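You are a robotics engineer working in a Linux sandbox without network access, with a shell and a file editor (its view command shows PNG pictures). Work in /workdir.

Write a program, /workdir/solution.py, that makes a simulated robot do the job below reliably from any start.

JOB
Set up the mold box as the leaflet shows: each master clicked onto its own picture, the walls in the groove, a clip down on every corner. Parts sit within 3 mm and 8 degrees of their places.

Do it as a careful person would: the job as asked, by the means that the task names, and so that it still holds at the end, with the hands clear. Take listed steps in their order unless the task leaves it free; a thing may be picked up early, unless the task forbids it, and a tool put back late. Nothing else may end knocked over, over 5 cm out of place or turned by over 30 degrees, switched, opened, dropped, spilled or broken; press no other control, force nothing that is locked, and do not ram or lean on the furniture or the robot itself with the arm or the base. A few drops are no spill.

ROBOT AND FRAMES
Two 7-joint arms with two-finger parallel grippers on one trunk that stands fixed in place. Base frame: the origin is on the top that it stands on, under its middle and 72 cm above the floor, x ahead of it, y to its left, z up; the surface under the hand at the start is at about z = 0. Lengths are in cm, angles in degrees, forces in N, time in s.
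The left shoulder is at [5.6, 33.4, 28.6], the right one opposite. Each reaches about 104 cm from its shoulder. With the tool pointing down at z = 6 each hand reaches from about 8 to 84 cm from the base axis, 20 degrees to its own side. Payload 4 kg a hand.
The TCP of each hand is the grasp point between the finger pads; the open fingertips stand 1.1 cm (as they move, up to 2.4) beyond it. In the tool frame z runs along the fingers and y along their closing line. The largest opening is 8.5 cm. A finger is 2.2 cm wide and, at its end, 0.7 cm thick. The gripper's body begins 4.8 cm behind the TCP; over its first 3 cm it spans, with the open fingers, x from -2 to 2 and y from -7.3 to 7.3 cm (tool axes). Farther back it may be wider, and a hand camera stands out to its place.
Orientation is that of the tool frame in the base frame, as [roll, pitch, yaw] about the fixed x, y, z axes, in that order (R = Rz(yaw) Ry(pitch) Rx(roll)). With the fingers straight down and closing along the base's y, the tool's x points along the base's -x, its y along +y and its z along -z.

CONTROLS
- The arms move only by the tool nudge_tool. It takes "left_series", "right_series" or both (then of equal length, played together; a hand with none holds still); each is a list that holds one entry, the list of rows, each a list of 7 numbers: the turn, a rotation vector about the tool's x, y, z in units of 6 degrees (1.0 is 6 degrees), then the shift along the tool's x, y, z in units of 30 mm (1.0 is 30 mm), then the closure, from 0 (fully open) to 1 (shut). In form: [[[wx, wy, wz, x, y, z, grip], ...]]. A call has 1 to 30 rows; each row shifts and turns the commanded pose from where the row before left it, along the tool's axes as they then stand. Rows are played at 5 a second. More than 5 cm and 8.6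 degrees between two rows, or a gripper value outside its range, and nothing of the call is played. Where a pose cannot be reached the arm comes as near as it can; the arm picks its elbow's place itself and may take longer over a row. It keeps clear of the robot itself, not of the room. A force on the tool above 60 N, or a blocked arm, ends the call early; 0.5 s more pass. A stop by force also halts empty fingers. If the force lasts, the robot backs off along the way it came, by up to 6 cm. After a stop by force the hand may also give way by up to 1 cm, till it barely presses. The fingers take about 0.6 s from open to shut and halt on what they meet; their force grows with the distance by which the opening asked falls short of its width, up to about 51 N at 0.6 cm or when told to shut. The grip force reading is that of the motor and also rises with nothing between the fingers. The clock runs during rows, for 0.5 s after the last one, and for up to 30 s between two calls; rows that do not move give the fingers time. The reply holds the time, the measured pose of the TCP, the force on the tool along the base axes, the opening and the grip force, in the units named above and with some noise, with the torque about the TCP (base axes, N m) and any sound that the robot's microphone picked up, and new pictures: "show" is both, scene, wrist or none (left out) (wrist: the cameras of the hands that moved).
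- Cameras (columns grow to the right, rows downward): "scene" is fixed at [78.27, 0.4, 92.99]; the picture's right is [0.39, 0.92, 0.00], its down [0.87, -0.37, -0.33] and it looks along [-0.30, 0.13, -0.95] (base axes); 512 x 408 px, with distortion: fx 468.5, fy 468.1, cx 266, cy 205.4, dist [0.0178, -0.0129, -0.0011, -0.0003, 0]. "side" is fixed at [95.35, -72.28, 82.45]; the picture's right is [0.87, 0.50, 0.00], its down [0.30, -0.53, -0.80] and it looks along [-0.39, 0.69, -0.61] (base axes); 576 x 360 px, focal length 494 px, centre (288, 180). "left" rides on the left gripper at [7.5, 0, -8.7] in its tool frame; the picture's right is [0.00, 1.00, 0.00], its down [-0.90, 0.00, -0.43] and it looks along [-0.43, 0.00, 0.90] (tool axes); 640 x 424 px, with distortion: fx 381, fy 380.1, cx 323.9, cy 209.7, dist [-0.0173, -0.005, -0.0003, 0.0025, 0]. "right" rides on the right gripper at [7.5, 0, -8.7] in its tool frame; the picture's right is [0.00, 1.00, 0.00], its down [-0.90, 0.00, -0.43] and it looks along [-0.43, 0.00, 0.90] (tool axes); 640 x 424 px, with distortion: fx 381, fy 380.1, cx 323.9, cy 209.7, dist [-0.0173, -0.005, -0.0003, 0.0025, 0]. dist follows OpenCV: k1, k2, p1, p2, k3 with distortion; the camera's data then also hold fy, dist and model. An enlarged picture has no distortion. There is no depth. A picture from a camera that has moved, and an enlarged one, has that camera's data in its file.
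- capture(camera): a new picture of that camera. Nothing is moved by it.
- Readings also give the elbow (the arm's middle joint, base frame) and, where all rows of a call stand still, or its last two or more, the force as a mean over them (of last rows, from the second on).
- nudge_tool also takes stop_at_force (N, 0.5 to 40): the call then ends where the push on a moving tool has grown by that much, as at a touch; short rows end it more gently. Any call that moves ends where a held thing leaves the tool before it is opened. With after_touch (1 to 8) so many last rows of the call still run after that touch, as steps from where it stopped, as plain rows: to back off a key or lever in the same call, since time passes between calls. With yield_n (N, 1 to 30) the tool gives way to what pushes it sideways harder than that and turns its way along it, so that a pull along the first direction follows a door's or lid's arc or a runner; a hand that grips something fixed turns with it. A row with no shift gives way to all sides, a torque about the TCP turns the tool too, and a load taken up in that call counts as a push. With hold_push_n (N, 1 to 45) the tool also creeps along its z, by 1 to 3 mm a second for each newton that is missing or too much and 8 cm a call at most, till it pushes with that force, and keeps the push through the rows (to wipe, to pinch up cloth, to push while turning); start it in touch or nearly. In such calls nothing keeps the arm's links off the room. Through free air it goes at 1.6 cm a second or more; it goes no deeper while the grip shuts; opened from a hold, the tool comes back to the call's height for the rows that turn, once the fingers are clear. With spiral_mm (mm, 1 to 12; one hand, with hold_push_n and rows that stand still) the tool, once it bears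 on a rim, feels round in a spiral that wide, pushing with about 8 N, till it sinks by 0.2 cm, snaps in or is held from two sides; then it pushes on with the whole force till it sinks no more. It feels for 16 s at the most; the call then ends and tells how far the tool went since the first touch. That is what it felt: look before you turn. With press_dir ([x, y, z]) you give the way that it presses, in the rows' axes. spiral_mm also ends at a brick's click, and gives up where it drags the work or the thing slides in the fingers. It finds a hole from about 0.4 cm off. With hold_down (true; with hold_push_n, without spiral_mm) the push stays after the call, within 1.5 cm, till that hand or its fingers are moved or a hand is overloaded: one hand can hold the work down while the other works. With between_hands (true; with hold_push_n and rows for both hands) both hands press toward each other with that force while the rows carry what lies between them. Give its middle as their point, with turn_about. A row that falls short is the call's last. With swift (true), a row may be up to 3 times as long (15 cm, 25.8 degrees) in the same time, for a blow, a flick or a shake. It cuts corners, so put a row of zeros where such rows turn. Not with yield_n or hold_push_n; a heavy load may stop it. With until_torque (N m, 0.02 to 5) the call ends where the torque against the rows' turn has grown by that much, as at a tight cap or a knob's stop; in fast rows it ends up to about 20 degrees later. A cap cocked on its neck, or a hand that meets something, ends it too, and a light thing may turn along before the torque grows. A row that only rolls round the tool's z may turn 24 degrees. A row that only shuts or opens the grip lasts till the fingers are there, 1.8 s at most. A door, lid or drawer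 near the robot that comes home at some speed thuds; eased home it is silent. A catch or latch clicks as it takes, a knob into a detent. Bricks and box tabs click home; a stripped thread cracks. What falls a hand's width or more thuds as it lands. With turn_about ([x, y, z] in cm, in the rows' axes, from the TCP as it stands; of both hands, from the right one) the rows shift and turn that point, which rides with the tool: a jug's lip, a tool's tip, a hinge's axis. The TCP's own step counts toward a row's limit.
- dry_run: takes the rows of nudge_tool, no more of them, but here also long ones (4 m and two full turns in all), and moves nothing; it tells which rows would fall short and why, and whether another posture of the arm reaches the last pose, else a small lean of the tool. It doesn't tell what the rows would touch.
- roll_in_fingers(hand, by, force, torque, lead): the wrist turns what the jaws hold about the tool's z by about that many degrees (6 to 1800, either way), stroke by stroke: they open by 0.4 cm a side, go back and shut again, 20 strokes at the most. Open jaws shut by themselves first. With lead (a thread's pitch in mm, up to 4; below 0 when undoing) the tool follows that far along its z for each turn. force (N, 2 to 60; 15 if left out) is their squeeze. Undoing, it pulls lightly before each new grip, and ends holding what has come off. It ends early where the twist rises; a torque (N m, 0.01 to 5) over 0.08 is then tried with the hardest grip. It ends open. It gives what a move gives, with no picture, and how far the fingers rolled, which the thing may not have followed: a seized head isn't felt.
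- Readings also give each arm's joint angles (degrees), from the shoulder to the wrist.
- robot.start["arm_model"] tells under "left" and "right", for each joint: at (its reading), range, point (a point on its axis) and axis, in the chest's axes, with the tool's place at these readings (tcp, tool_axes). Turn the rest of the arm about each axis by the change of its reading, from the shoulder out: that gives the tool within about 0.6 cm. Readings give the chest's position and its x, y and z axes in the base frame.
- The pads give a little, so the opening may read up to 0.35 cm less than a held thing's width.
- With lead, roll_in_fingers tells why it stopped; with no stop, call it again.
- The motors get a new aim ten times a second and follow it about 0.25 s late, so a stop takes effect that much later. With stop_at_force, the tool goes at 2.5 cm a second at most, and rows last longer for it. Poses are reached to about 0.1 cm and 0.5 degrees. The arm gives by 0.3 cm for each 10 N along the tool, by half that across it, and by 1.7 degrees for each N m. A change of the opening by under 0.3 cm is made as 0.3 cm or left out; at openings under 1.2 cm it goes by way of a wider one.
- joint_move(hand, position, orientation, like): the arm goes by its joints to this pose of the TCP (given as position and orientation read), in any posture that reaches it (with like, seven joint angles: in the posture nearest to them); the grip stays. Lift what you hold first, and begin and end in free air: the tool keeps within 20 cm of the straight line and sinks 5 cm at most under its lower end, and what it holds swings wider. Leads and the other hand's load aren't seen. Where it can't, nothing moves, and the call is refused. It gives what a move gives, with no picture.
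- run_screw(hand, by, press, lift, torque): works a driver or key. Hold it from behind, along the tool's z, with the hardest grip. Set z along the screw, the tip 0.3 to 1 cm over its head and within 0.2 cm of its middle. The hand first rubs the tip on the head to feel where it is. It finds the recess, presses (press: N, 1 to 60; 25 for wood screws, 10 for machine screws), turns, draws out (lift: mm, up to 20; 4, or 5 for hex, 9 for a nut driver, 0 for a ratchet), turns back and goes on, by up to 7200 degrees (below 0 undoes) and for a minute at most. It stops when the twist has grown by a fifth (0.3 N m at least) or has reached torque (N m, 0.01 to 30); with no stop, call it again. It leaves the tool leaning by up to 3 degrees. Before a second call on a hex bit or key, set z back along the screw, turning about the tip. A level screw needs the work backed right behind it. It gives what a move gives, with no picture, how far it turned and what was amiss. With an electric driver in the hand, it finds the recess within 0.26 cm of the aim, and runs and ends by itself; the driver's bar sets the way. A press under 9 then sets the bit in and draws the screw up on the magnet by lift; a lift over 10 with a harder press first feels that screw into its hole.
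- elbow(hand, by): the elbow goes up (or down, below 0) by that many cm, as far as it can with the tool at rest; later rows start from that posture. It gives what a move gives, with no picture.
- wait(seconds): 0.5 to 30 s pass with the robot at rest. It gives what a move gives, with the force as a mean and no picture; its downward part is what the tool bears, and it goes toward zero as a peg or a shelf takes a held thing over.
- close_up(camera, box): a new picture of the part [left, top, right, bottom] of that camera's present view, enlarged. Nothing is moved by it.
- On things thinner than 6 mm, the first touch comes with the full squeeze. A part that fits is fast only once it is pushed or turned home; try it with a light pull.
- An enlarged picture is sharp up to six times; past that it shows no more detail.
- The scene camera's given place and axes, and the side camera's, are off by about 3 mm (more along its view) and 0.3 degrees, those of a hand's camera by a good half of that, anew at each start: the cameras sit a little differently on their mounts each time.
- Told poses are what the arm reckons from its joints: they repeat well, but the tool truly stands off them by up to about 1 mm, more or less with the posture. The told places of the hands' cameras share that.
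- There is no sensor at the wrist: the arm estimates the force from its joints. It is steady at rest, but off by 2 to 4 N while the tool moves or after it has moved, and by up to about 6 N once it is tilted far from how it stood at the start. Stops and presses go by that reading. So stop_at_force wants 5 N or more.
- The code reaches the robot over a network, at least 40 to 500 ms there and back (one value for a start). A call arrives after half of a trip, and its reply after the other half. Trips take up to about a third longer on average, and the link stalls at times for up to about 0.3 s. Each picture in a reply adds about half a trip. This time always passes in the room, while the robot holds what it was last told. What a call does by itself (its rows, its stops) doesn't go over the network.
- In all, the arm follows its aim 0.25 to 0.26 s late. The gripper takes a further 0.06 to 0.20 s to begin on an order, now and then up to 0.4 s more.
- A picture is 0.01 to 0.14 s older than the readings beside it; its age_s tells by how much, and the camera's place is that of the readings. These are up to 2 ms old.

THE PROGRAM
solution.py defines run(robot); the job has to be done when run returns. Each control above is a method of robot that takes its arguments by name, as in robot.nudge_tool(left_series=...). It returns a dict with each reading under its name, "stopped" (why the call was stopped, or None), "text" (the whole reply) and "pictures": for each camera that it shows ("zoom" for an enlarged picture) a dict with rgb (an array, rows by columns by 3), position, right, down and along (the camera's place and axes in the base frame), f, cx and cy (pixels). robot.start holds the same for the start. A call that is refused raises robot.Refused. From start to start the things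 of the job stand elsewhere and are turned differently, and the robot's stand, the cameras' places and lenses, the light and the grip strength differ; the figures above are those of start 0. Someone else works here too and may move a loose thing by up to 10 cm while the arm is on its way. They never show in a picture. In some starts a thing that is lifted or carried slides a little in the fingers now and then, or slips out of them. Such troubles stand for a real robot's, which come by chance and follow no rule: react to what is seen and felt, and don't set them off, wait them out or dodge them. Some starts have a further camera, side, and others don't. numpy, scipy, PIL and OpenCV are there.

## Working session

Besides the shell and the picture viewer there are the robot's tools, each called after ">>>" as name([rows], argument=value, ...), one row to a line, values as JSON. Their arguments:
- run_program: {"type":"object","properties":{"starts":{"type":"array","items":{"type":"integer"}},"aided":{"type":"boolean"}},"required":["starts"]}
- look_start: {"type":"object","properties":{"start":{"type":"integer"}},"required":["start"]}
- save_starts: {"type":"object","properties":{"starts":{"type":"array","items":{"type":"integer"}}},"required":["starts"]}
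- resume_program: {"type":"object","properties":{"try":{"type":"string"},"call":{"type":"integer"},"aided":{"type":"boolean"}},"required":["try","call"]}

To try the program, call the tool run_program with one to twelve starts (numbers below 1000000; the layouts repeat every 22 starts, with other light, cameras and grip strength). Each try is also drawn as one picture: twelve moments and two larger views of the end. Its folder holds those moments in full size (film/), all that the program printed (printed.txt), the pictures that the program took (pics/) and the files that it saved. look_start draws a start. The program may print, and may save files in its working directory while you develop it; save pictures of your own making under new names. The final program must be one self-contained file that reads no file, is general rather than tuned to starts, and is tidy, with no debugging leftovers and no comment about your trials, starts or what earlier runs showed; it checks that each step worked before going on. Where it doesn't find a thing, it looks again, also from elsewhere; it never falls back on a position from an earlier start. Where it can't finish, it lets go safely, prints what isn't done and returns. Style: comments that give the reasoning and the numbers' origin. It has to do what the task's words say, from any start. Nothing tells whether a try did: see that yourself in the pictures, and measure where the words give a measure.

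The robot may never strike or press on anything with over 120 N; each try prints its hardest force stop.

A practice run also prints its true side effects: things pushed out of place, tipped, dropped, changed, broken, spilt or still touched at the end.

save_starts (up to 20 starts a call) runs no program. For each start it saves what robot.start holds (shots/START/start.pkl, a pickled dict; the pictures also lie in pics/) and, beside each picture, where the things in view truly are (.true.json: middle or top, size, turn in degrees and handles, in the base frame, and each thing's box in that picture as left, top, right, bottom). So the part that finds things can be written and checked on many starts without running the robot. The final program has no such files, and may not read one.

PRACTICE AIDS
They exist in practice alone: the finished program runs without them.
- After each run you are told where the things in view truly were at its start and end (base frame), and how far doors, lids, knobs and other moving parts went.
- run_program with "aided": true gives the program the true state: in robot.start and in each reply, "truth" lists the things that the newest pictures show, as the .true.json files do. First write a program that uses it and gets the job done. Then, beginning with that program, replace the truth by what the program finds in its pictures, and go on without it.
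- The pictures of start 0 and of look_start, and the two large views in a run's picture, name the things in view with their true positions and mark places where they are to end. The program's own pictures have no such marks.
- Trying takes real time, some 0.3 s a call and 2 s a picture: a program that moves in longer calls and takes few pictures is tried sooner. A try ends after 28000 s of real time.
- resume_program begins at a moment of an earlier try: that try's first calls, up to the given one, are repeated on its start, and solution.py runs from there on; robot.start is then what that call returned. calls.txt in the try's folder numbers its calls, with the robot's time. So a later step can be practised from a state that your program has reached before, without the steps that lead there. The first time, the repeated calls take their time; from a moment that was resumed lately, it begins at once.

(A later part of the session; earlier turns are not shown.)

View /workdir/view/m0.png

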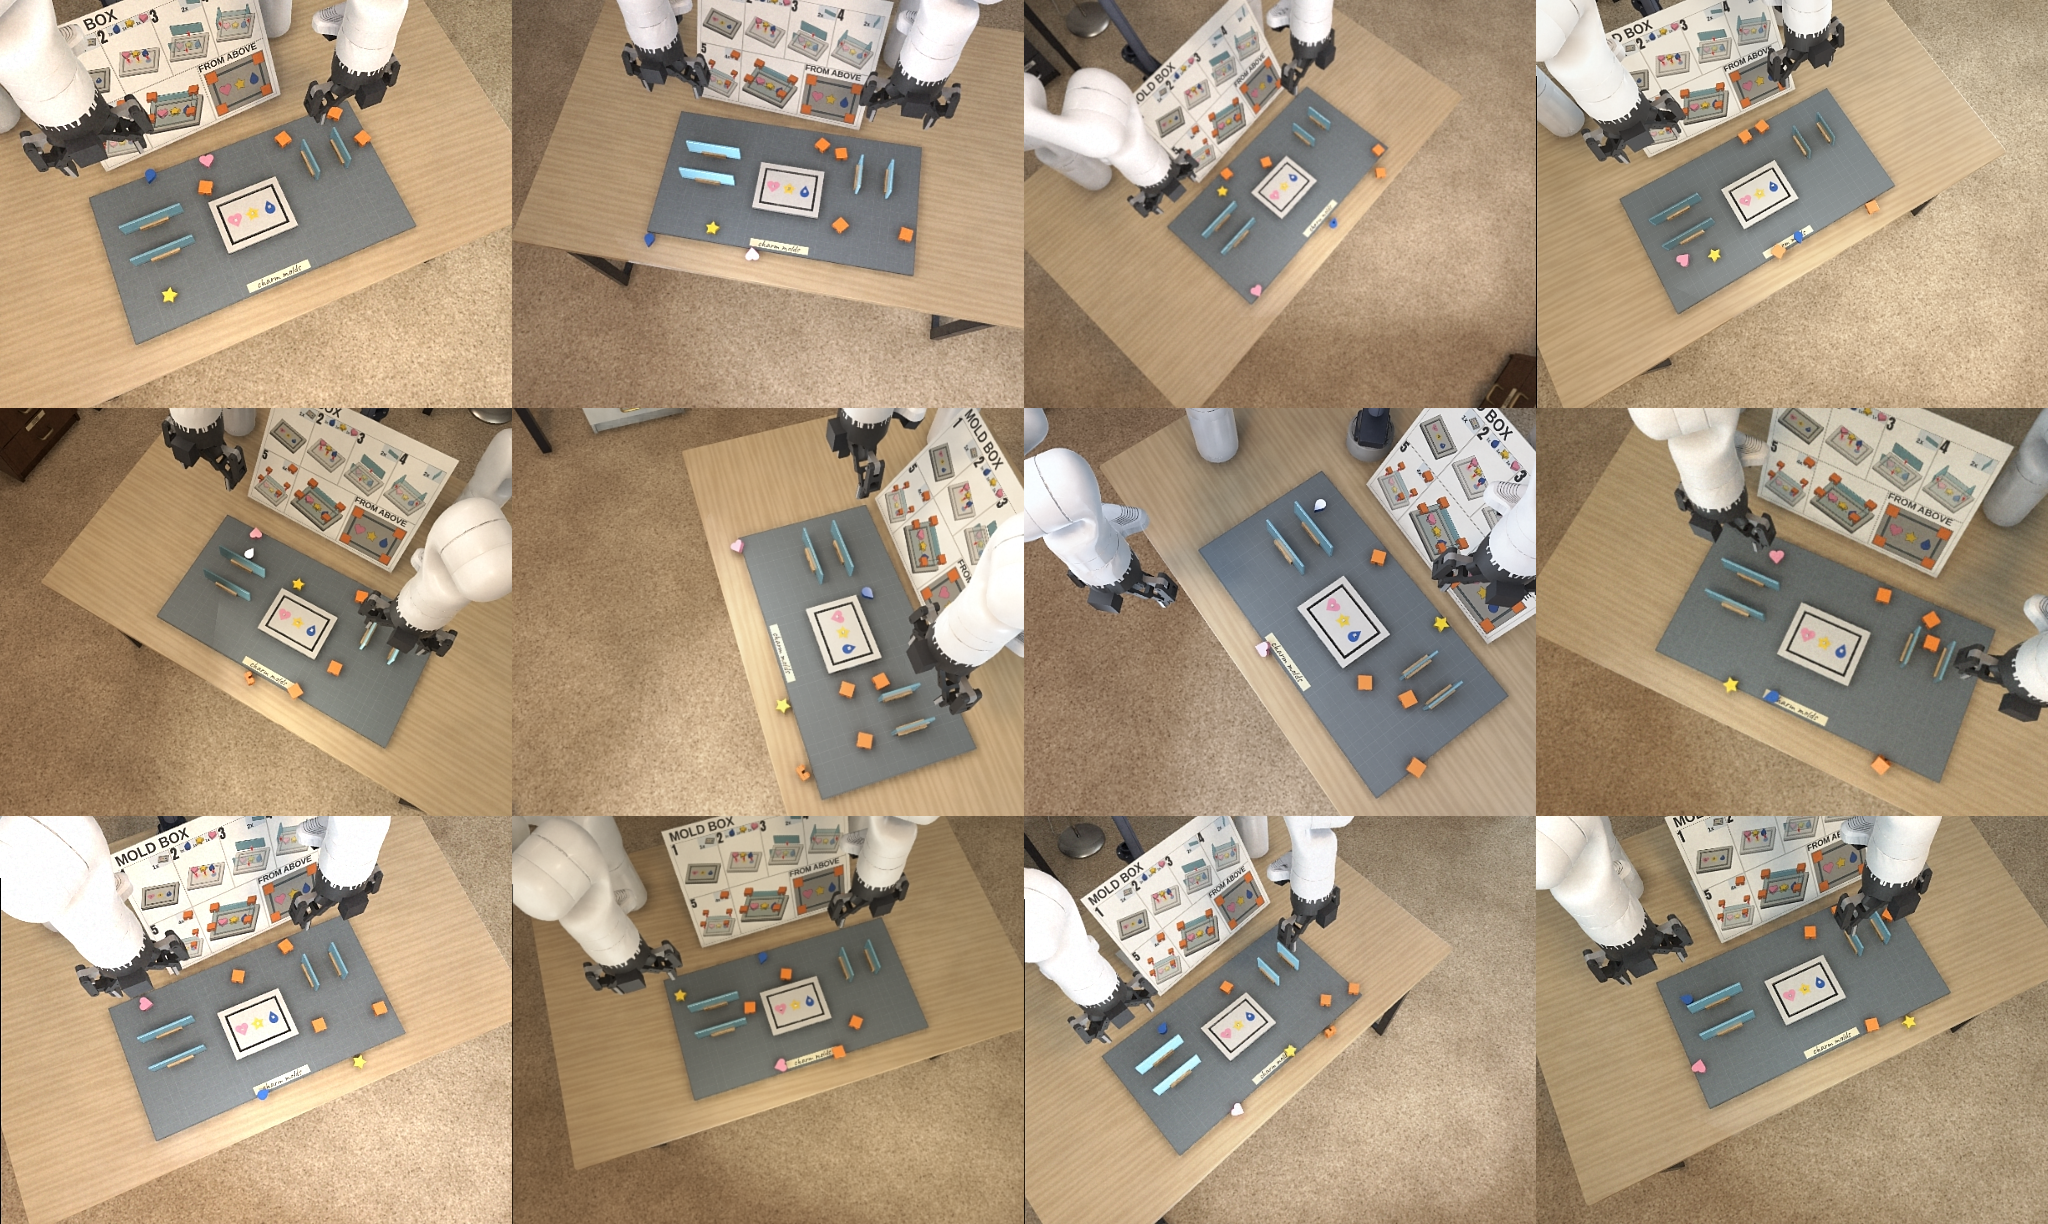

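```bash
cd /workdir; cat > dev/summ2.py <<'E'
import json,pickle,glob,os,sys
import numpy as np
for s in range(22):
    T=[]
    for c in ['scene','side','left','right']:
        f=f'shots/{s}/pics/000_{c}.true.json'
        if os.path.exists(f):
            for x in json.load(open(f))['things']:
                if not any(y['name']==x['name'] and y['centre']==x['centre'] for y in T): T.append(x)
    p=[x for x in T if 'plate' in x['name']][0]
    a=np.radians(p['yaw']); R=np.array([[np.cos(a),np.sin(a)],[-np.sin(a),np.cos(a)]])
    print(s,len(T),' | '.join(f"{x['name'].split()[0] if 'master' in x['name'] else x['name'].split()[-1]} {np.round(R@(np.array(x['centre'][:2])-p['centre'][:2]),1)} z{x['foot_top_z'][0]} t{x['tilt']}" for x in T if 'clip' in x['name'] or 'master' in x['name']or 'leaflet' in x['name']))
E
python3 dev/summ2.py
cat > solution.py <<'E'
import numpy as np, cv2
def run(robot):
    for cam,box in [('scene',[50,0,290,180]),('side',[80,60,260,230]),('side',[200,130,340,300]),('left',[0,80,240,250]),('left',[240,30,480,190]),('right',[240,30,480,240]),('side',[260,130,340,190]),('side',[260,175,340,245]),('side',[190,180,290,290])]:
        r=robot.close_up(camera=cam,box=box)
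        print(r['text']); print({k:(v if k!='rgb' else v.shape) for k,v in r['pictures']['zoom'].items()})
E
```

```text
0 14 clip [-6.8  9.2] z1.0 t0 | clip [25.5 14.6] z1.0 t0 | clip [12.5 13.2] z1.0 t0 | clip [28.3  6.7] z1.0 t0 | heart [-4.4 14.7] z1.0 t0 | star [-20.9  -8.8] z1.0 t0 | drop [-16.6  16.3] z1.0 t0 | leaflet [-4.7 32.6] z0.0 t0
1 14 clip [ 6.1 12.9] z1.0 t0 | clip [27.4 -6.3] z1.0 t0 | clip [12.8 -6.6] z1.0 t0 | clip [10.8 11.3] z1.0 t0 | heart [ -5.6 -16. ] z0.0 t27 | star [-15.3 -12.2] z1.0 t0 | drop [-28.9 -17. ] z0.0 t0 | leaflet [-5.8 30.6] z0.0 t0
2 14 clip [2.2 8.9] z1.0 t0 | clip [ 22. -18.] z0.0 t0 | clip [-7.9 15. ] z1.0 t0 | clip [ 26.7 -13.2] z1.0 t0 | heart [-26.4 -13.9] z1.0 t0 | star [-12.5  12.1] z1.0 t0 | drop [  1.6 -17.2] z0.0 t180 | leaflet [ 5.5 30.5] z0.0 t0
3 14 clip [ 4.4 15.3] z1.0 t0 | clip [ -3.2 -14.5] z1.0 t0 | clip [ 21.9 -16.7] z0.0 t0 | clip [ 9.4 15.5] z1.0 t0 | heart [-22.9  -4.7] z1.0 t0 | star [-16.3  -7.4] z1.0 t0 | drop [  2.6 -14.2] z1.0 t0 | leaflet [ 2.3 32. ] z0.0 t0
4 14 clip [12.4 -5.1] z1.0 t0 | clip [10.  13.4] z1.0 t0 | clip [ -3.1 -16.8] z0.0 t90 | clip [  7.2 -14.2] z1.0 t0 | heart [-20.6  15.7] z1.0 t0 | star [-4.7  8.8] z1.0 t0 | drop [-19.   10.1] z1.0 t0 | leaflet [-7.3 33.6] z0.0 t0
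5 14 clip [12.1  3.8] z1.0 t0 | clip [22.2 -3.6] z1.0 t0 | clip [11.7 -3.4] z1.0 t0 | clip [ 24.3 -16.9] z0.0 t90 | heart [-27.3 -15.7] z0.0 t30 | star [ 10.7 -16.7] z0.0 t0 | drop [-7.2  8.6] z1.0 t0 | leaflet [-10.1  29. ] z0.0 t0
6 14 clip [19.3  0.6] z1.0 t0 | clip [12.1 -4. ] z1.0 t0 | clip [-6.6 13.9] z1.0 t0 | clip [29.8 -5.9] z1.0 t0 | heart [ -4.9 -16. ] z-0.6 t35 | star [11.7 15.3] z1.0 t0 | drop [-23.1  11.2] z1.0 t0 | leaflet [-0.4 31.3] z0.0 t0
7 14 clip [ 18.9 -16.3] z-0.1 t33 | clip [19.1  8.8] z1.0 t0 | clip [17.4 13.2] z1.0 t0 | clip [ 6.9 14. ] z1.0 t0 | heart [-16.2  12.5] z1.0 t0 | star [-13.1 -14.9] z1.0 t0 | drop [ -5.  -13.7] z1.0 t0 | leaflet [-5.2 33. ] z0.0 t0
8 14 clip [26.7 -7.6] z1.0 t0 | clip [13.2 14.5] z1.0 t0 | clip [ 0.2 12.1] z1.0 t0 | clip [12.5 -5.7] z1.0 t0 | heart [-21.4  14.3] z1.0 t0 | star [ 17.4 -16.9] z0.0 t0 | drop [ -4.8 -14.8] z1.0 t0 | leaflet [ 6.3 29.9] z0.0 t0
9 14 clip [  6.3 -14.4] z1.0 t0 | clip [12.9 -8.6] z1.0 t0 | clip [-10.9   2.9] z1.0 t0 | clip [0.4 8.7] z1.0 t0 | heart [ -8.2 -13.3] z1.0 t0 | star [-26.7  11.4] z1.0 t0 | drop [-4.  14.9] z1.0 t0 | leaflet [ 2.7 33. ] z0.0 t0
10 14 clip [ 29.1 -12.4] z1.0 t0 | clip [ 4.7 10.5] z1.0 t0 | clip [ 16.2 -16.7] z0.0 t90 | clip [21.3 -9.8] z1.0 t0 | heart [-13.7 -16.1] z-0.3 t27 | star [  5.  -13.8] z1.0 t0 | drop [-14.3  12.5] z1.0 t0 | leaflet [10.7 32.2] z0.0 t0
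11 14 clip [  9.7 -14. ] z1.0 t0 | clip [26.4  8.3] z1.0 t0 | clip [ 7.5 12.4] z1.0 t0 | clip [16.  14.4] z1.0 t0 | heart [-28.2  -5.6] z1.0 t0 | star [ 18.1 -16.8] z0.0 t0 | drop [-25.1   9.8] z1.0 t0 | leaflet [ 8.4 29.8] z0.0 t0
12 14 clip [14.9 -3.9] z1.0 t0 | clip [27.3 -5.7] z1.0 t0 | clip [ 9.2 11.5] z1.0 t0 | clip [30.7  5.8] z-0.2 t34 | heart [-28.6   6.4] z1.0 t0 | star [ -9.6 -17. ] z0.0 t0 | drop [-24.8 -14.8] z1.0 t0 | leaflet [ 3.8 31.3] z0.0 t0
13 14 clip [-11.3 -16.5] z0.0 t0 | clip [ 27.5 -10.9] z1.0 t0 | clip [16.8 16.1] z1.0 t0 | clip [32.  11.8] z0.0 t90 | heart [-3.7 13.6] z1.0 t0 | star [-9.3 10.7] z1.0 t0 | drop [-21.    2.8] z1.0 t0 | leaflet [-9.1 31.3] z0.0 t0
14 14 clip [22.1 14.2] z1.0 t0 | clip [29.9 -7.6] z1.0 t0 | clip [-11.7  -9. ] z1.0 t0 | clip [  0.8 -16.9] z0.0 t90 | heart [-18.1 -11.3] z1.0 t0 | star [ 21.7 -14.6] z1.0 t0 | drop [10.5  6.7] z1.0 t0 | leaflet [ 9.5 31.5] z0.0 t0
15 14 clip [9.4 9.9] z1.0 t0 | clip [29.6  7.3] z1.0 t0 | clip [-2.2 11.4] z1.0 t0 | clip [  3.5 -17. ] z0.0 t0 | heart [-28.1 -15.7] z0.0 t31 | star [-16.3  -4. ] z1.0 t0 | drop [-26.1  10.2] z1.0 t0 | leaflet [ 4.8 32.9] z0.0 t0
16 14 clip [11.8  4.9] z1.0 t0 | clip [ 23.3 -11.7] z1.0 t0 | clip [ 12.2 -17. ] z0.0 t0 | clip [18.9  1.3] z1.0 t0 | heart [-20.3  14. ] z1.0 t0 | star [12.2 -7.4] z1.0 t0 | drop [-13.4 -13.3] z1.0 t0 | leaflet [-8.7 29.1] z0.0 t0
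17 14 clip [11.2 -2.1] z1.0 t0 | clip [  4.7 -16.7] z-0.2 t56 | clip [  0.3 -16.4] z0.0 t90 | clip [7.  9.8] z1.0 t0 | heart [-21.5  10.2] z1.0 t0 | star [-16.1 -16.8] z0.0 t0 | drop [-8.4 12.9] z1.0 t0 | leaflet [ 7.3 31.2] z0.0 t0
18 14 clip [  8.6 -16.7] z0.0 t0 | clip [12.2 -5. ] z1.0 t0 | clip [31.3  7.3] z-0.1 t36 | clip [23.2 13.7] z1.0 t0 | heart [ -0.1 -13.4] z1.0 t0 | star [-10.  -14.8] z1.0 t0 | drop [-2.   9.2] z1.0 t0 | leaflet [ 6.3 30.3] z0.0 t0
19 14 clip [-6.5 15.6] z1.0 t0 | clip [ 11.7 -16.8] z0.0 t90 | clip [ 31.1 -10.3] z-0.1 t39 | clip [17.4 -4.6] z1.0 t0 | heart [-13.8 -13.9] z1.0 t0 | star [-25.2 -13.9] z1.0 t0 | drop [-19.1  11. ] z1.0 t0 | leaflet [-7.2 29.1] z0.0 t0
20 14 clip [11.5  1.6] z1.0 t0 | clip [7.2 8.8] z1.0 t0 | clip [28.6 -7. ] z1.0 t0 | clip [ 19.9 -16.7] z0.0 t90 | heart [11.5 -5.2] z1.0 t0 | star [ -6.4 -16.9] z0.0 t0 | drop [ 1.  10.2] z1.0 t0 | leaflet [ 2.  31.5] z0.0 t0
21 14 clip [18.9 -6.6] z1.0 t0 | clip [26.5 13.7] z1.0 t0 | clip [31.7 -7.7] z0.0 t90 | clip [ 21.8 -14.6] z1.0 t0 | heart [-21.4  13.8] z1.0 t0 | star [ 2.6 12.3] z1.0 t0 | drop [-27.7 -11.3] z1.0 t0 | leaflet [-7.4 31.8] z0.0 t0
```

>>> run_program(starts=[0])

```text
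start 0: the program ran to its end; ended at 2 s after 9 calls; force stops 0; side effects: none; picture: runs/003_start0/film.png
truly, at the start (base frame, cm): long wall middle [50.5, -9.0, 3.4], turned 90.0 degrees; long wall middle [43.5, -9.0, 3.4], turned 90.0 degrees; short wall middle [44.0, 25.5, 3.4], turned 180.0 degrees; short wall middle [44.0, 32.5, 3.4], turned 180.0 degrees; corner clip middle [40.8, 3.2, 1.8], turned -119.0 degrees; corner clip middle [35.4, 35.5, 1.8], turned 131.0 degrees; corner clip middle [36.8, 22.5, 1.8], turned -164.0 degrees; corner clip middle [43.3, 38.3, 1.8], turned 18.0 degrees; heart master middle [35.3, 5.6, 1.6], turned 82.0 degrees; star master middle [58.8, -10.9, 1.6], turned 63.0 degrees; drop master middle [33.7, -6.6, 1.6], turned -120.0 degrees; mold base plate middle [50.0, 10.0, 2.0], turned 90.0 degrees; mold kit board middle [49.0, 10.0, 1.2], turned 90.0 degrees; mold box leaflet middle [17.4, 5.3, 13.3], turned 94.0 degrees
truly, at the end (base frame, cm): long wall middle [50.5, -9.0, 3.4], turned 90.0 degrees; long wall middle [43.5, -9.0, 3.4], turned 90.0 degrees; short wall middle [44.0, 25.5, 3.4], turned 180.0 degrees; short wall middle [44.0, 32.5, 3.4], turned 180.0 degrees; corner clip middle [40.8, 3.2, 1.8], turned -119.0 degrees; corner clip middle [35.4, 35.5, 1.8], turned 131.0 degrees; corner clip middle [36.8, 22.5, 1.8], turned -164.0 degrees; corner clip middle [43.3, 38.3, 1.8], turned 18.0 degrees; heart master middle [35.3, 5.6, 1.6], turned 82.0 degrees; star master middle [58.8, -10.9, 1.6], turned 63.0 degrees; drop master middle [33.7, -6.6, 1.6], turned -120.0 degrees; mold base plate middle [50.0, 10.0, 2.0], turned 90.0 degrees; mold kit board middle [49.0, 10.0, 1.2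], turned 90.0 degrees; mold box leaflet middle [17.4, 5.3, 13.3], turned 94.0 degrees
-0.9454]), 'f': 1002.7, 'cx': 460.5, 'cy': 450.7, 'age_s': 0.046, 'rgb': (410, 512, 3)}
2.12 times; it has an f, cx and cy of its own
{'position': array([ 95.35, -72.28,  82.45]), 'right': array([0.8681, 0.4964, 0.    ]), 'down': array([ 0.3009, -0.5261, -0.7954]), 'along': array([-0.3948,  0.6905, -0.6061]), 'f': 1047.3, 'cx': 537.9, 'cy': 254.1, 'age_s': 0.048, 'rgb': (360, 576, 3)}
2.12 times; it has an f, cx and cy of its own
{'position': array([ 95.35, -72.28,  82.45]), 'right': array([0.8681, 0.4964, 0.    ]), 'down': array([ 0.3009, -0.5261, -0.7954]), 'along': array([-0.3948,  0.6905, -0.6061]), 'f': 1047.3, 'cx': 326.1, 'cy': 105.9, 'age_s': 0.033, 'rgb': (360, 576, 3)}
2.42 times; it has an f, cx and cy of its own
{'position': array([38.53, 28.66, 34.09]), 'right': array([ 0.0013,  1.    , -0.0025]), 'down': array([ 9.022e-01, -2.000e-04,  4.313e-01]), 'along': array([ 0.4313, -0.0028, -0.9022]), 'f': 923.2, 'cx': 816.1, 'cy': 322.1, 'age_s': 0.048, 'rgb': (422, 640, 3)}
2.62 times; it has an f, cx and cy of its own
{'position': array([38.53, 28.66, 34.09]), 'right': array([ 0.0013,  1.    , -0.0025]), 'down': array([ 9.022e-01, -2.000e-04,  4.314e-01]), 'along': array([ 0.4314, -0.0028, -0.9022]), 'f': 996.9, 'cx': 225.8, 'cy': 473.9, 'age_s': 0.052, 'rgb': (422, 640, 3)}
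2.00 times; it has an f, cx and cy of its own
{'position': array([37.83, -8.22, 44.38]), 'right': array([ 0.0031,  1.    , -0.0013]), 'down': array([ 0.9031, -0.0022,  0.4295]), 'along': array([ 0.4295, -0.0024, -0.9031]), 'f': 760.8, 'cx': 248.1, 'cy': 361.6, 'age_s': 0.053, 'rgb': (422, 640, 3)}
6.00 times; it has an f, cx and cy of its own
{'position': array([ 95.35, -72.28,  82.45]), 'right': array([0.8681, 0.4964, 0.    ]), 'down': array([ 0.3009, -0.5261, -0.7954]), 'along': array([-0.3948,  0.6905, -0.6061]), 'f': 2967.3, 'cx': 216.0, 'cy': 300.0, 'age_s': 0.042, 'rgb': (360, 576, 3)}
5.14 times; it has an f, cx and cy of its own
{'position': array([ 95.35, -72.28,  82.45]), 'right': array([0.8681, 0.4964, 0.    ]), 'down': array([ 0.3009, -0.5261, -0.7954]), 'along': array([-0.3948,  0.6905, -0.6061]), 'f': 2543.4, 'cx': 226.3, 'cy': 25.7, 'age_s': 0.026, 'rgb': (360, 576, 3)}
3.27 times; it has an f, cx and cy of its own
{'position': array([ 95.35, -72.28,  82.45]), 'right': array([0.8681, 0.4964, 0.    ]), 'down': array([ 0.3009, -0.5261, -0.7954]), 'along': array([-0.3948,  0.6905, -0.6061]), 'f': 1618.5, 'cx': 445.1, 'cy': 0.0, 'age_s': 0.043, 'rgb': (360, 576, 3)}
```

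```bash
cd /workdir; ls -R runs/003_start0 | head -60; cat runs/003_start0/calls.txt
```

```text
runs/003_start0:
calls.txt
film
film.png
pics
printed.txt
solution.py

runs/003_start0/film:
00_0s.png
01_0s.png
02_0s.png
03_0s.png
04_0s.png
05_0s.png
06_2s.png
07_2s.png
08_2s.png
09_2s.png
10_2s.png
11_2s.png

runs/003_start0/pics:
000_left.json
000_left.png
000_right.json
000_right.png
000_scene.json
000_scene.png
000_side.json
000_side.png
001_zoom.json
001_zoom.png
002_zoom.json
002_zoom.png
003_zoom.json
003_zoom.png
004_zoom.json
004_zoom.png
005_zoom.json
005_zoom.png
006_zoom.json
006_zoom.png
007_zoom.json
007_zoom.png
008_zoom.json
008_zoom.png
009_zoom.json
009_zoom.png
1 0.1 s close_up
2 0.2 s close_up
3 0.5 s close_up
4 0.6 s close_up
5 0.8 s close_up
6 1.0 s close_up
7 1.1 s close_up
8 1.3 s close_up
9 1.4 s close_up
```

>>> look_start(start=1)

```text
time: 0.0
left_position: [46.88, 27.48, 32.55]
left_orientation: [180.0, 0.1, 179.8]
left_wrist_force: [0.0, 0.0, 0.0]
left_torque: [0.0, 0.0, 0.0]
left_gripper_width: 8.53
left_grip_force: 0.1
left_joint angles: [-32.6, 24.1, -60.2, 85.3, 21.0, 82.6, 152.1]
left_elbow: [19.6, 42.69, 67.2]
right_position: [44.01, -13.35, 27.17]
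right_orientation: [179.9, 0.0, 179.9]
right_wrist_force: [0.0, 0.0, 0.0]
right_torque: [0.0, 0.0, 0.0]
right_gripper_width: 8.53
right_grip_force: 0.1
right_joint angles: [1.8, 22.1, -36.1, 90.3, 13.4, 72.0, 139.9]
right_elbow: [21.49, -33.19, 67.7]
chest position: [-0.01, 0.02, 28.58]
chest axes: [[1.0, 0.0, 0.0], [0.0, 1.0, 0.0], [0.0, 0.0, 1.0]]
pictures: runs/004_start1/pics/000_scene.png, runs/004_start1/pics/000_right.png, runs/004_start1/pics/000_left.png, runs/004_start1/pics/000_side.png
```

```bash
cd /workdir; cat > dev/mont.py <<'E'
import cv2,sys,numpy as np
def mont(files,out,cols=3,size=(640,424)):
    ims=[]
    for f in files:
        im=cv2.imread(f) if isinstance(f,str) else f
        s=min(size[0]/im.shape[1],size[1]/im.shape[0])
        im=cv2.resize(im,None,fx=s,fy=s,interpolation=cv2.INTER_CUBIC if s>1 else cv2.INTER_AREA)
        c=np.zeros((size[1],size[0],3),np.uint8); c[:im.shape[0],:im.shape[1]]=im[:size[1],:size[0]]
        if isinstance(f,str): cv2.putText(c,f.split('/')[-1][:-4],(3,14),0,0.5,(0,255,255),1)
        ims.append(c)
    while len(ims)%cols: ims.append(np.zeros_like(ims[0]))
    cv2.imwrite(out,np.vstack([np.hstack(ims[i:i+cols]) for i in range(0,len(ims),cols)]))
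if __name__=='__main__':
    w=int(sys.argv[3])
    mont(sys.argv[4:],sys.argv[1],int(sys.argv[2]),(w,int(w*424/640)))
E
python3 dev/mont.py view/a.png 3 640 runs/003_start0/pics/00[1-9]_zoom.png
```

```text
(no output)
```

View /workdir/view/a.png

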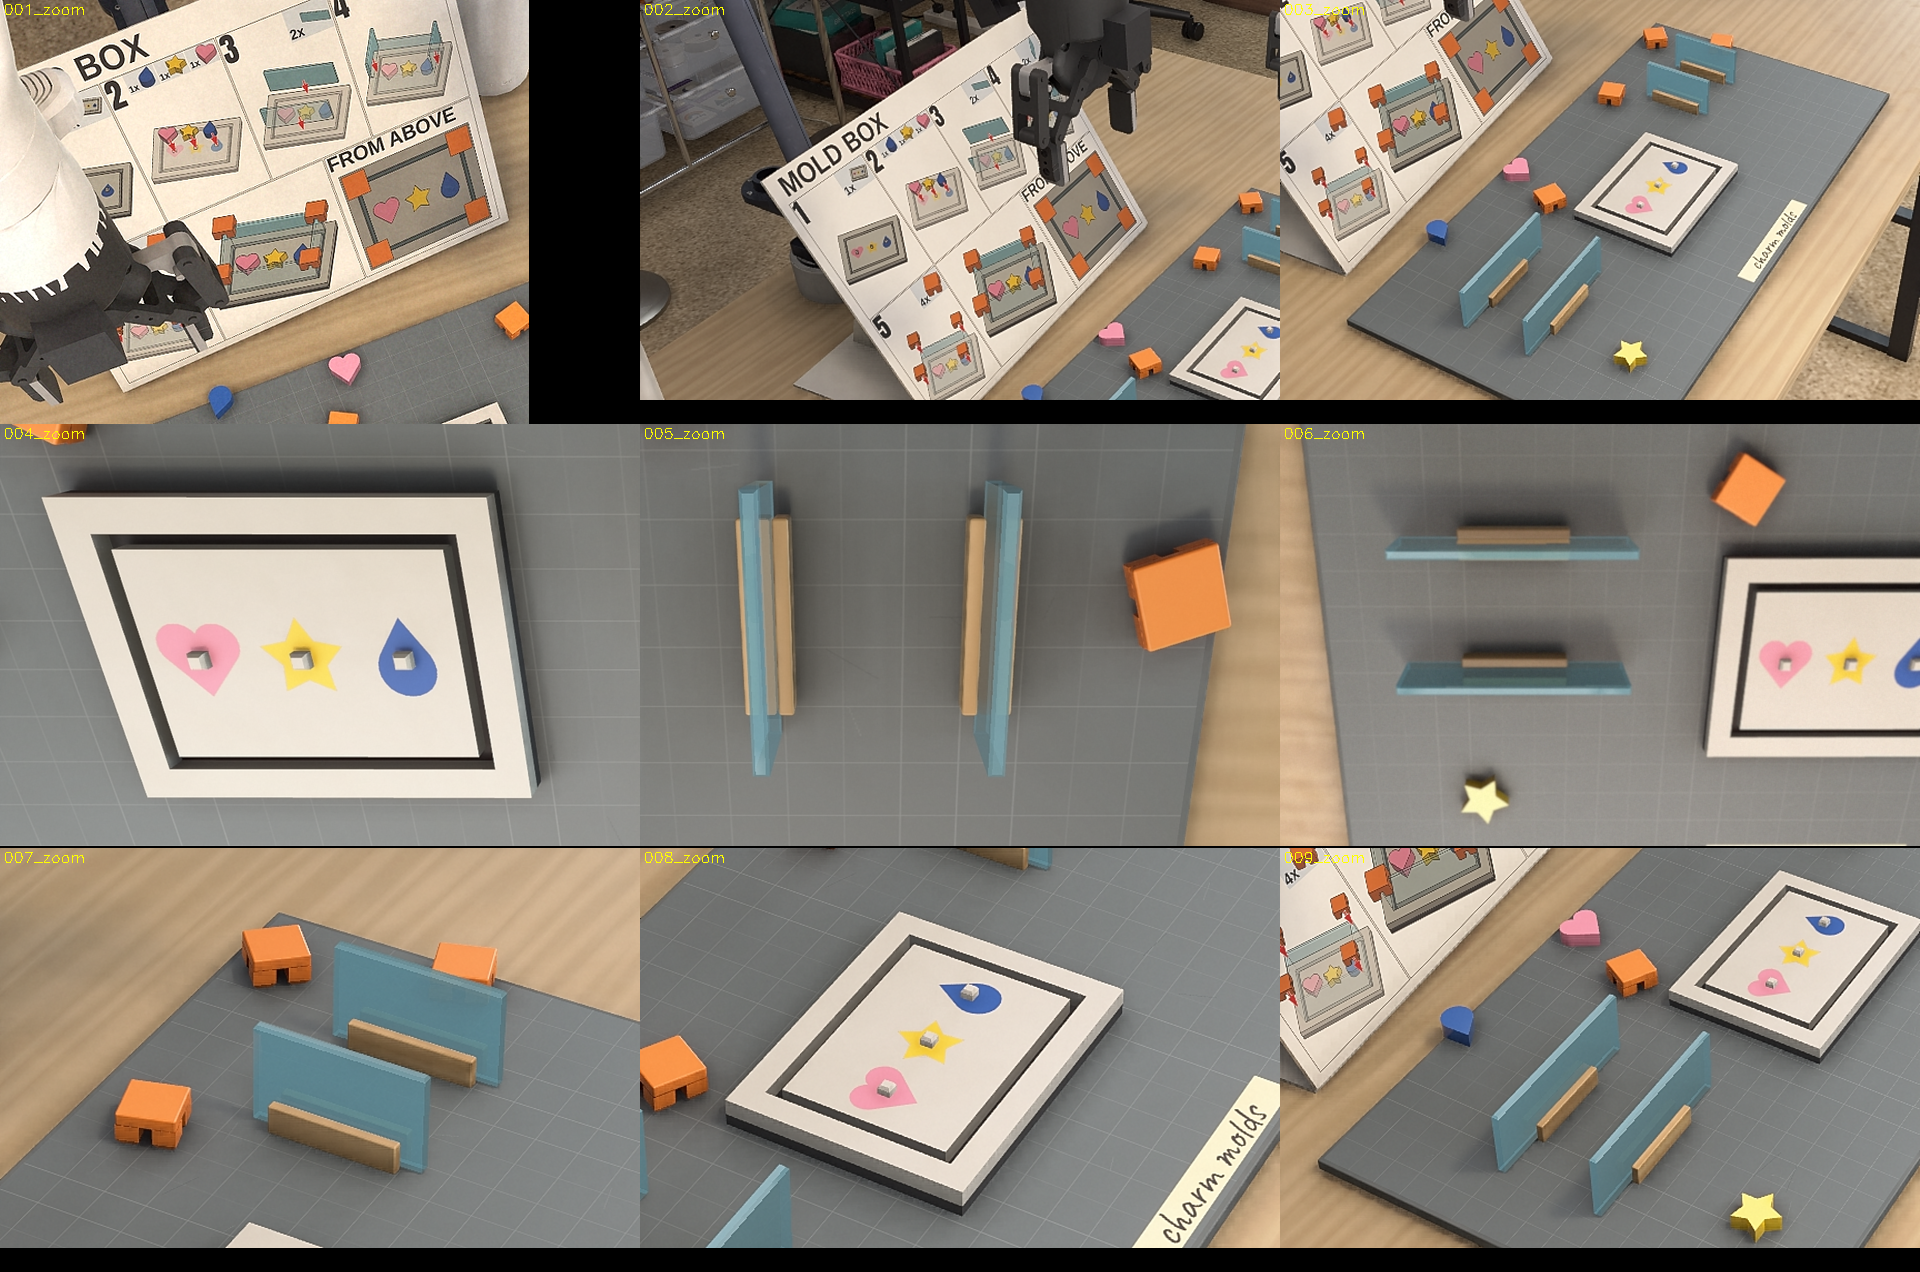

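View /workdir/runs/003_start0/film.png

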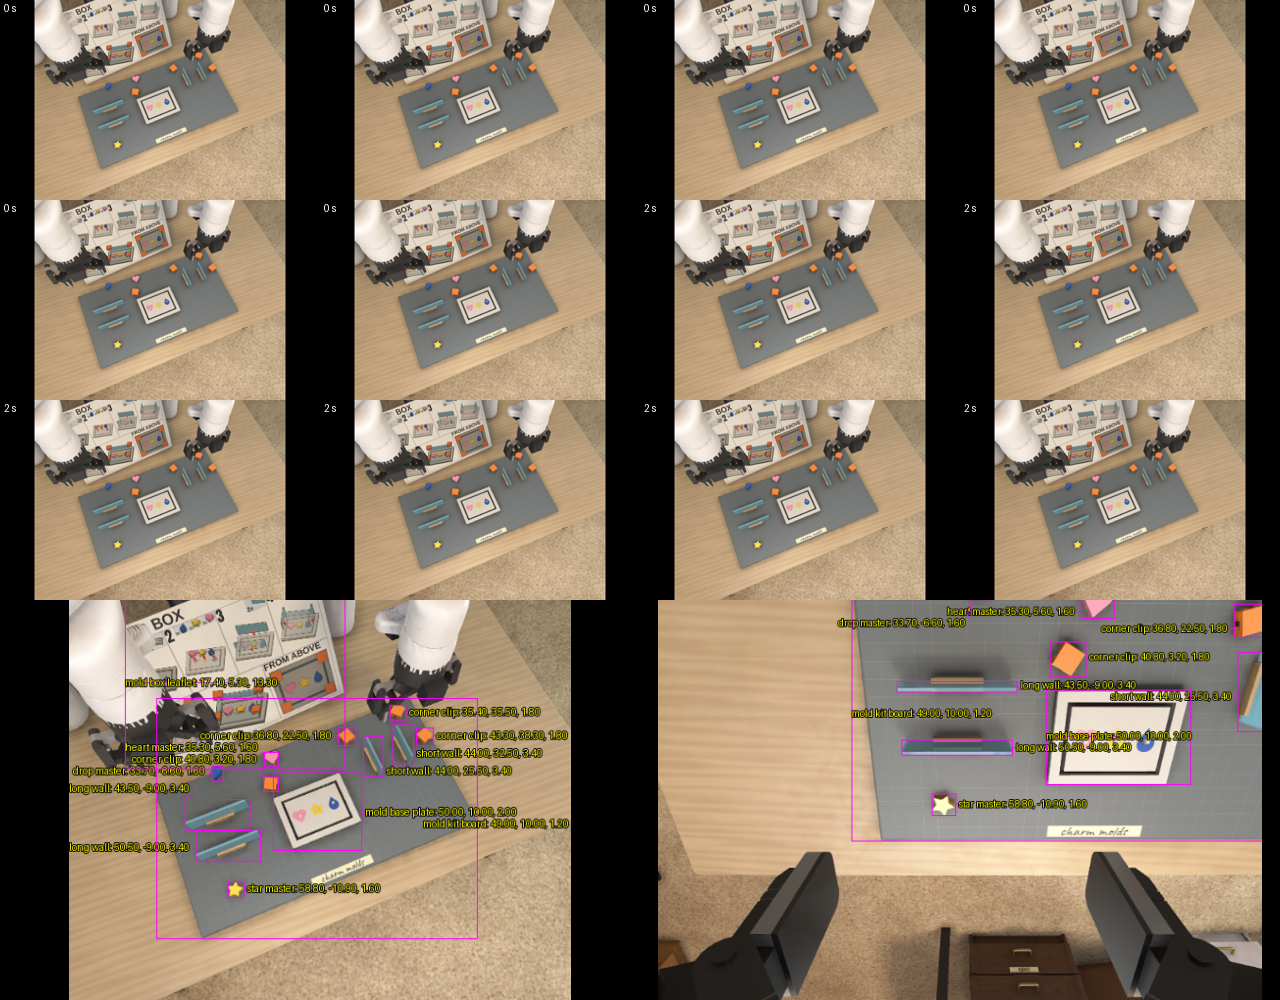

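```bash
cd /workdir; cat > dev/x_lib.py <<'E'
import numpy as np, cv2, json, pickle
from scipy.spatial.transform import Rotation as Rot
def Rz(a): return Rot.from_euler('z',a,degrees=True).as_matrix()
def Ry(a): return Rot.from_euler('y',a,degrees=True).as_matrix()
def Rx(a): return Rot.from_euler('x',a,degrees=True).as_matrix()
DOWN=np.diag([-1.,1,-1])
def down(yaw): return Rz(yaw)@DOWN
class X:
    def __init__(s,robot):
        s.r=robot; s.last=robot.start; s.g={'left':0.,'right':0.}; s.n=0
    def pose(s,h):
        return np.array(s.last[h+'_position'],float),Rot.from_euler('xyz',s.last[h+'_orientation'],degrees=True).as_matrix()
    def rows(s,h,p,R,g=None,step=4.,ang=8.,n=None):
        p0,R0=s.pose(h); g=s.g[h] if g is None else g
        w=Rot.from_matrix(R0.T@R).as_rotvec(); d=np.array(p)-p0
        n=n or max(1,int(np.ceil(max(np.linalg.norm(d)/step,np.degrees(np.linalg.norm(w))/ang))))
        out=[]
        for i in range(n):
            Ri=R0@Rot.from_rotvec(w*i/n).as_matrix()
            out.append([*(np.degrees(w)/n/6),*(Ri.T@d/n/3),g])
        return [[float(v) for v in r] for r in out]
    def play(s,h,rows,**k):
        for i in range(0,len(rows),30):
            s.last=s.r.nudge_tool(**{h+'_series':[rows[i:i+30]]},**k)
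            if s.last['stopped']: print('STOPPED',s.last['stopped']); break
        s.g[h]=rows[-1][6]
        return s.last
    def move(s,h,p,R,g=None,step=4.,ang=8.,n=None,**k):
        r=s.play(h,s.rows(h,p,R,g,step,ang,n),**k)
        p1,R1=s.pose(h)
        print('move',h,np.round(p,2),'err',np.round(p1-p,2),np.round(np.degrees(Rot.from_matrix(R1@R.T).as_rotvec()),1),'F',r[h+'_wrist_force'],'w',r[h+'_gripper_width'],r[h+'_grip_force'],'t',r['time'],'J',r[h+'_joint angles'], {k:v for k,v in r.items() if 'sound' in k})
        return r
    def grip(s,h,g,n=4):
        r=s.play(h,[[0,0,0,0,0,0,g]]*n); print('grip',h,g,r[h+'_gripper_width'],r[h+'_grip_force'],r[h+'_wrist_force'],r[h+'_position']); return r
    def cam(s,h):
        p,R=s.pose(h); return p+R@[7.5,0,-8.7],np.array([R@[0,1,0],R@[-.9022,0,-.4314],R@[-.4314,0,.9022]])
    def zoom(s,h,P,rad):
        if h in('left','right'):
            c,A=s.cam(h); pic=s.r.start['pictures'].get(h) or dict(f=381,cx=323.9,cy=209.7,rgb=np.zeros((424,640)))
        else:
            pic=s.r.start['pictures'][h]; c=pic['position']; A=np.array([pic['right'],pic['down'],pic['along']])
        v=A@(np.array(P)-c); u=pic['f']*v[:2]/v[2]+[pic['cx'],pic['cy']]; r=pic['f']*rad/v[2]
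        H,W=pic['rgb'].shape[:2]
        box=[int(max(0,u[0]-r*1.5)),int(max(0,u[1]-r)),int(min(W,u[0]+r*1.5)),int(min(H,u[1]+r))]
        r=s.r.close_up(camera=h,box=box); s.n+=1
        return r['pictures']['zoom']
def truth(r,name): return [t for t in r['truth'] if name in t['name']]
def look_pose(P,R,dist=17.4):
    """TCP position that has P on the optical axis at dist."""
    return np.array(P)-R@(np.array([7.5,0,-8.7])+dist*np.array([-.4314,0,.9022]))
E
cat > dev/e1.py <<'E'
def run(robot):
    x=X(robot); s=robot.start
    print(s['truth'] if not isinstance(s['truth'],list) else s['truth'][:2])
    T=s['truth']
    drop=truth(s,'drop')[0]; plate=truth(s,'plate')[0]
    h='right'
    x.move('left',[40,35,30],down(0))
    # camera looking straight down
    Rv=down(0)@Ry(25.55)
    P=np.array(drop['centre'])
    r=x.move(h,look_pose(P,Rv,17),Rv,show='wrist'); print(r['text']); print(r.keys())
    x.zoom(h,P,2.2)
    R=down(0)
    x.move(h,look_pose(P,R,16),R); x.zoom(h,P,2.2)
    P=np.array(plate['centre']); 
    x.move(h,look_pose(P,Rv,20),Rv,show='wrist'); x.zoom(h,P,7)
    for dy in (-3.6,0,3.6): x.zoom(h,P+[0,dy,0.3],2.2)
    x.zoom(h,P+[4,6,0.3],2.2)
    P=np.array(truth(s,'clip')[0]['centre'])
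    x.move(h,look_pose(P,Rv,17),Rv); x.zoom(h,P,2.2)
    x.move(h,look_pose(P,R,17),R); x.zoom(h,P,2.2)
    x.grip(h,1.0); robot.capture(camera=h)
    for g in (0.8,0.6,0.4,0.2,0): x.grip(h,g)
E
cat dev/x_lib.py dev/e1.py > solution.py
```

```text
(no output)
```

>>> run_program(starts=[2], aided=true)

```text
start 2: the program ran to its end; ended at 22 s after 22 calls; force stops 0; side effects: none; picture: runs/005_start2/film.png
truly, at the start (base frame, cm): long wall middle [50.5, -19.0, 3.4], turned 90.0 degrees; long wall middle [43.5, -19.0, 3.4], turned 90.0 degrees; short wall middle [44.0, 15.5, 3.4], turned -180.0 degrees; short wall middle [44.0, 22.5, 3.4], turned -180.0 degrees; corner clip middle [41.1, 2.2, 1.8], turned -118.0 degrees; corner clip middle [68.0, 22.0, 0.8], turned 46.0 degrees; corner clip middle [35.0, -7.9, 1.8], turned 85.0 degrees; corner clip middle [63.2, 26.7, 1.8], turned 83.0 degrees; heart master middle [63.9, -26.4, 1.6], turned 72.0 degrees; star master middle [37.9, -12.5, 1.6], turned -101.0 degrees; drop master middle [67.2, 1.6, 0.6], turned -154.0 degrees; mold base plate middle [50.0, 0.0, 2.0], turned 90.0 degrees; mold box leaflet middle [19.5, 5.5, 13.3], turned 93.0 degrees; mold kit board middle [49.0, 0.0, 1.2], turned 90.0 degrees
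truly, at the end (base frame, cm): long wall middle [50.5, -19.0, 3.4], turned 90.0 degrees; long wall middle [43.5, -19.0, 3.4], turned 90.0 degrees; short wall middle [44.0, 15.5, 3.4], turned -180.0 degrees; short wall middle [44.0, 22.5, 3.4], turned -180.0 degrees; corner clip middle [41.1, 2.2, 1.8], turned -118.0 degrees; corner clip middle [68.0, 22.0, 0.8], turned 46.0 degrees; corner clip middle [35.0, -7.9, 1.8], turned 85.0 degrees; corner clip middle [63.2, 26.7, 1.8], turned 83.0 degrees; heart master middle [63.9, -26.4, 1.6], turned 72.0 degrees; star master middle [37.9, -12.5, 1.6], turned -101.0 degrees; drop master middle [67.2, 1.6, 0.6], turned -154.0 degrees; mold kit board middle [49.0, 0.0, 1.2], turned 90.0 degrees; mold base plate middle [50.0, 0.0, 2.0], turned 90.0 degrees; mold box leaflet middle [19.5, 5.5, 13.3], turned 93.0 degrees
.1, 0.0, 0.7] w 8.52 0.1 t 4.9 J [22.3, 79.8, -45.4, 3.1, 36.6, 115.1, 152.8] {}
time: 4.9
left_position: [39.92, 34.97, 29.99]
left_orientation: [180.0, 0.0, -179.9]
left_wrist_force: [1.2, -1.3, 2.2]
left_torque: [0.21, 0.21, -0.01]
left_gripper_width: 8.52
left_grip_force: 0.1
left_joint angles: [-45.3, 9.5, -48.2, 101.0, 7.4, 72.8, 175.1]
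left_elbow: [9.99, 38.11, 70.2]
right_position: [62.51, -4.64, 12.07]
right_orientation: [-179.8, -18.9, 179.8]
right_wrist_force: [-0.1, 0.0, 0.7]
right_torque: [-0.17, 0.19, -0.08]
right_gripper_width: 8.52
right_grip_force: 0.1
right_joint angles: [22.3, 79.8, -45.4, 3.1, 36.6, 115.1, 152.8]
right_elbow: [44.49, -17.99, 36.49]
right hand out of reach, approached as far as the arm can: row 9 (row 9: joint 4, 6 at its end (1 is at the shoulder); short by 0.3 cm and 0.0 degrees)
right joints allow a turn about the tool's z of: [320.0, -20.0]
chest position: [0.0, 0.0, 28.58]
chest axes: [[1.0, 0.0, 0.0], [0.0, 1.0, 0.0], [0.0, 0.0, 1.0]]
dict_keys(['stopped', 'text', 'time', 'left_position', 'left_orientation', 'left_wrist_force', 'left_torque', 'left_gripper_width', 'left_grip_force', 'left_joint angles', 'left_elbow', 'right_position', 'right_orientation', 'right_wrist_force', 'right_torque', 'right_gripper_width', 'right_grip_force', 'right_joint angles', 'right_elbow', 'right hand out of reach, approached as far as the arm can', "right joints allow a turn about the tool's z of", 'chest position', 'chest axes', 'truth', 'pictures'])
move right [67.8   1.6   6.34] err [-0.13  0.06  0.06] [0.3 0.4 0.1] F [0.3, -0.6, -0.2] w 8.52 0.1 t 6.5 J [21.4, 75.2, -43.4, 26.8, 41.3, 85.0, 140.6] {}
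move right [53.01  0.   10.92] err [ 0.09 -0.03 -0.03] [-0.1 -0.5  0. ] F [0.6, 0.6, 1.0] w 8.52 0.1 t 8.0 J [16.9, 71.3, -48.8, 37.7, 28.4, 100.6, 135.0] {}
move right [44.11  2.2   7.72] err [-0.05  0.   -0.01] [-0.3 -0.2  0.1] F [1.1, -0.2, 0.7] w 8.52 0.0 t 9.9 J [14.3, 67.2, -52.0, 62.4, 28.0, 84.4, 123.0] {}
move right [41.27  2.2   8.44] err [-0.01  0.04  0.01] [ 0.3  0.5 -0. ] F [0.6, -1.2, -0.6] w 8.52 0.0 t 11.4 J [17.8, 49.6, -46.6, 92.0, 40.7, 56.8, 102.5] {}
grip right 1.0 0.0 33.3 [0.6, -1.3, -0.3] [41.28, 2.24, 8.45]
grip right 0.8 1.68 0.0 [0.6, -1.3, -0.3] [41.28, 2.24, 8.45]
grip right 0.6 3.41 0.1 [0.7, -1.3, -0.3] [41.28, 2.24, 8.44]
grip right 0.4 5.08 0.1 [0.7, -1.3, -0.3] [41.28, 2.24, 8.44]
grip right 0.2 6.8 0.0 [0.6, -1.3, -0.3] [41.28, 2.24, 8.44]
grip right 0 8.48 0.0 [0.7, -1.3, -0.3] [41.28, 2.24, 8.44]
```

```bash
cd /workdir; ls runs/005_start2/pics/*.png; head -c 1500 runs/005_start2/printed.txt; python3 dev/mont.py view/a.png 3 640 $(ls runs/005_start2/pics/*.png | grep -v 000_)
```

```text
runs/005_start2/pics/000_left.png
runs/005_start2/pics/000_right.png
runs/005_start2/pics/000_scene.png
runs/005_start2/pics/000_side.png
runs/005_start2/pics/002_right.png
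runs/005_start2/pics/003_zoom.png
runs/005_start2/pics/006_zoom.png
runs/005_start2/pics/007_right.png
runs/005_start2/pics/008_zoom.png
runs/005_start2/pics/009_zoom.png
runs/005_start2/pics/010_zoom.png
runs/005_start2/pics/011_zoom.png
runs/005_start2/pics/012_zoom.png
runs/005_start2/pics/014_zoom.png
runs/005_start2/pics/017_zoom.png
runs/005_start2/pics/019_right.png
[{'name': 'long wall', 'centre': [50.5, -19.0, 3.4], 'size': [12.5, 0.5, 4.8], 'yaw': 90.0, 'tilt': 0, 'foot_top_z': [1.0, 5.8]}, {'name': 'long wall', 'centre': [43.5, -19.0, 3.4], 'size': [12.5, 0.5, 4.8], 'yaw': 90.0, 'tilt': 0, 'foot_top_z': [1.0, 5.8]}]
move left [40 35 30] err [-0.09  0.02  0.  ] [-0.1 -0.   0.1] F [0.7, -1.4, 2.2] w 8.52 0.1 t 1.9 J [-45.6, 9.5, -48.4, 101.0, 7.4, 72.8, 175.3] {}
move right [70.21  1.6   6.52] err [-7.7  -6.24  5.55] [-0.2 -6.6 -0.1] F [-0.1, 0.0, 0.7] w 8.52 0.1 t 4.9 J [22.3, 79.8, -45.4, 3.1, 36.6, 115.1, 152.8] {}
time: 4.9
left_position: [39.92, 34.97, 29.99]
left_orientation: [180.0, 0.0, -179.9]
left_wrist_force: [1.2, -1.3, 2.2]
left_torque: [0.21, 0.21, -0.01]
left_gripper_width: 8.52
left_grip_force: 0.1
left_joint angles: [-45.3, 9.5, -48.2, 101.0, 7.4, 72.8, 175.1]
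left_elbow: [9.99, 38.11, 70.2]
right_position: [62.51, -4.64, 12.07]
right_orientation: [-179.8, -18.9, 179.8]
right_wrist_force: [-0.1, 0.0, 0.7]
right_torque: [-0.17, 0.19, -0.08]
right_gripper_width: 8.52
right_grip_force: 0.1
right_joint angles: [22.3, 79.8, -45.4, 3.1, 36.6, 115.1, 152.8]
right_elbow: [44.49, -17.99, 36.49]
right hand out of reach, approached as far as the arm can: row 9 (row 9: joint 4, 6 at its end (1 is at the shoulder); short by 0.3 cm and 0.0 degrees)
right joints allow a turn about the tool's z of: [320.0, -20.0]
chest position: [0.0, 0.0, 28.58]
chest axes: [[1.0, 0.0, 0.0], [0.0, 1.0, 0.0], [0.0, 0.0, 1.0]]
dict_keys(['stopped', 'te
```

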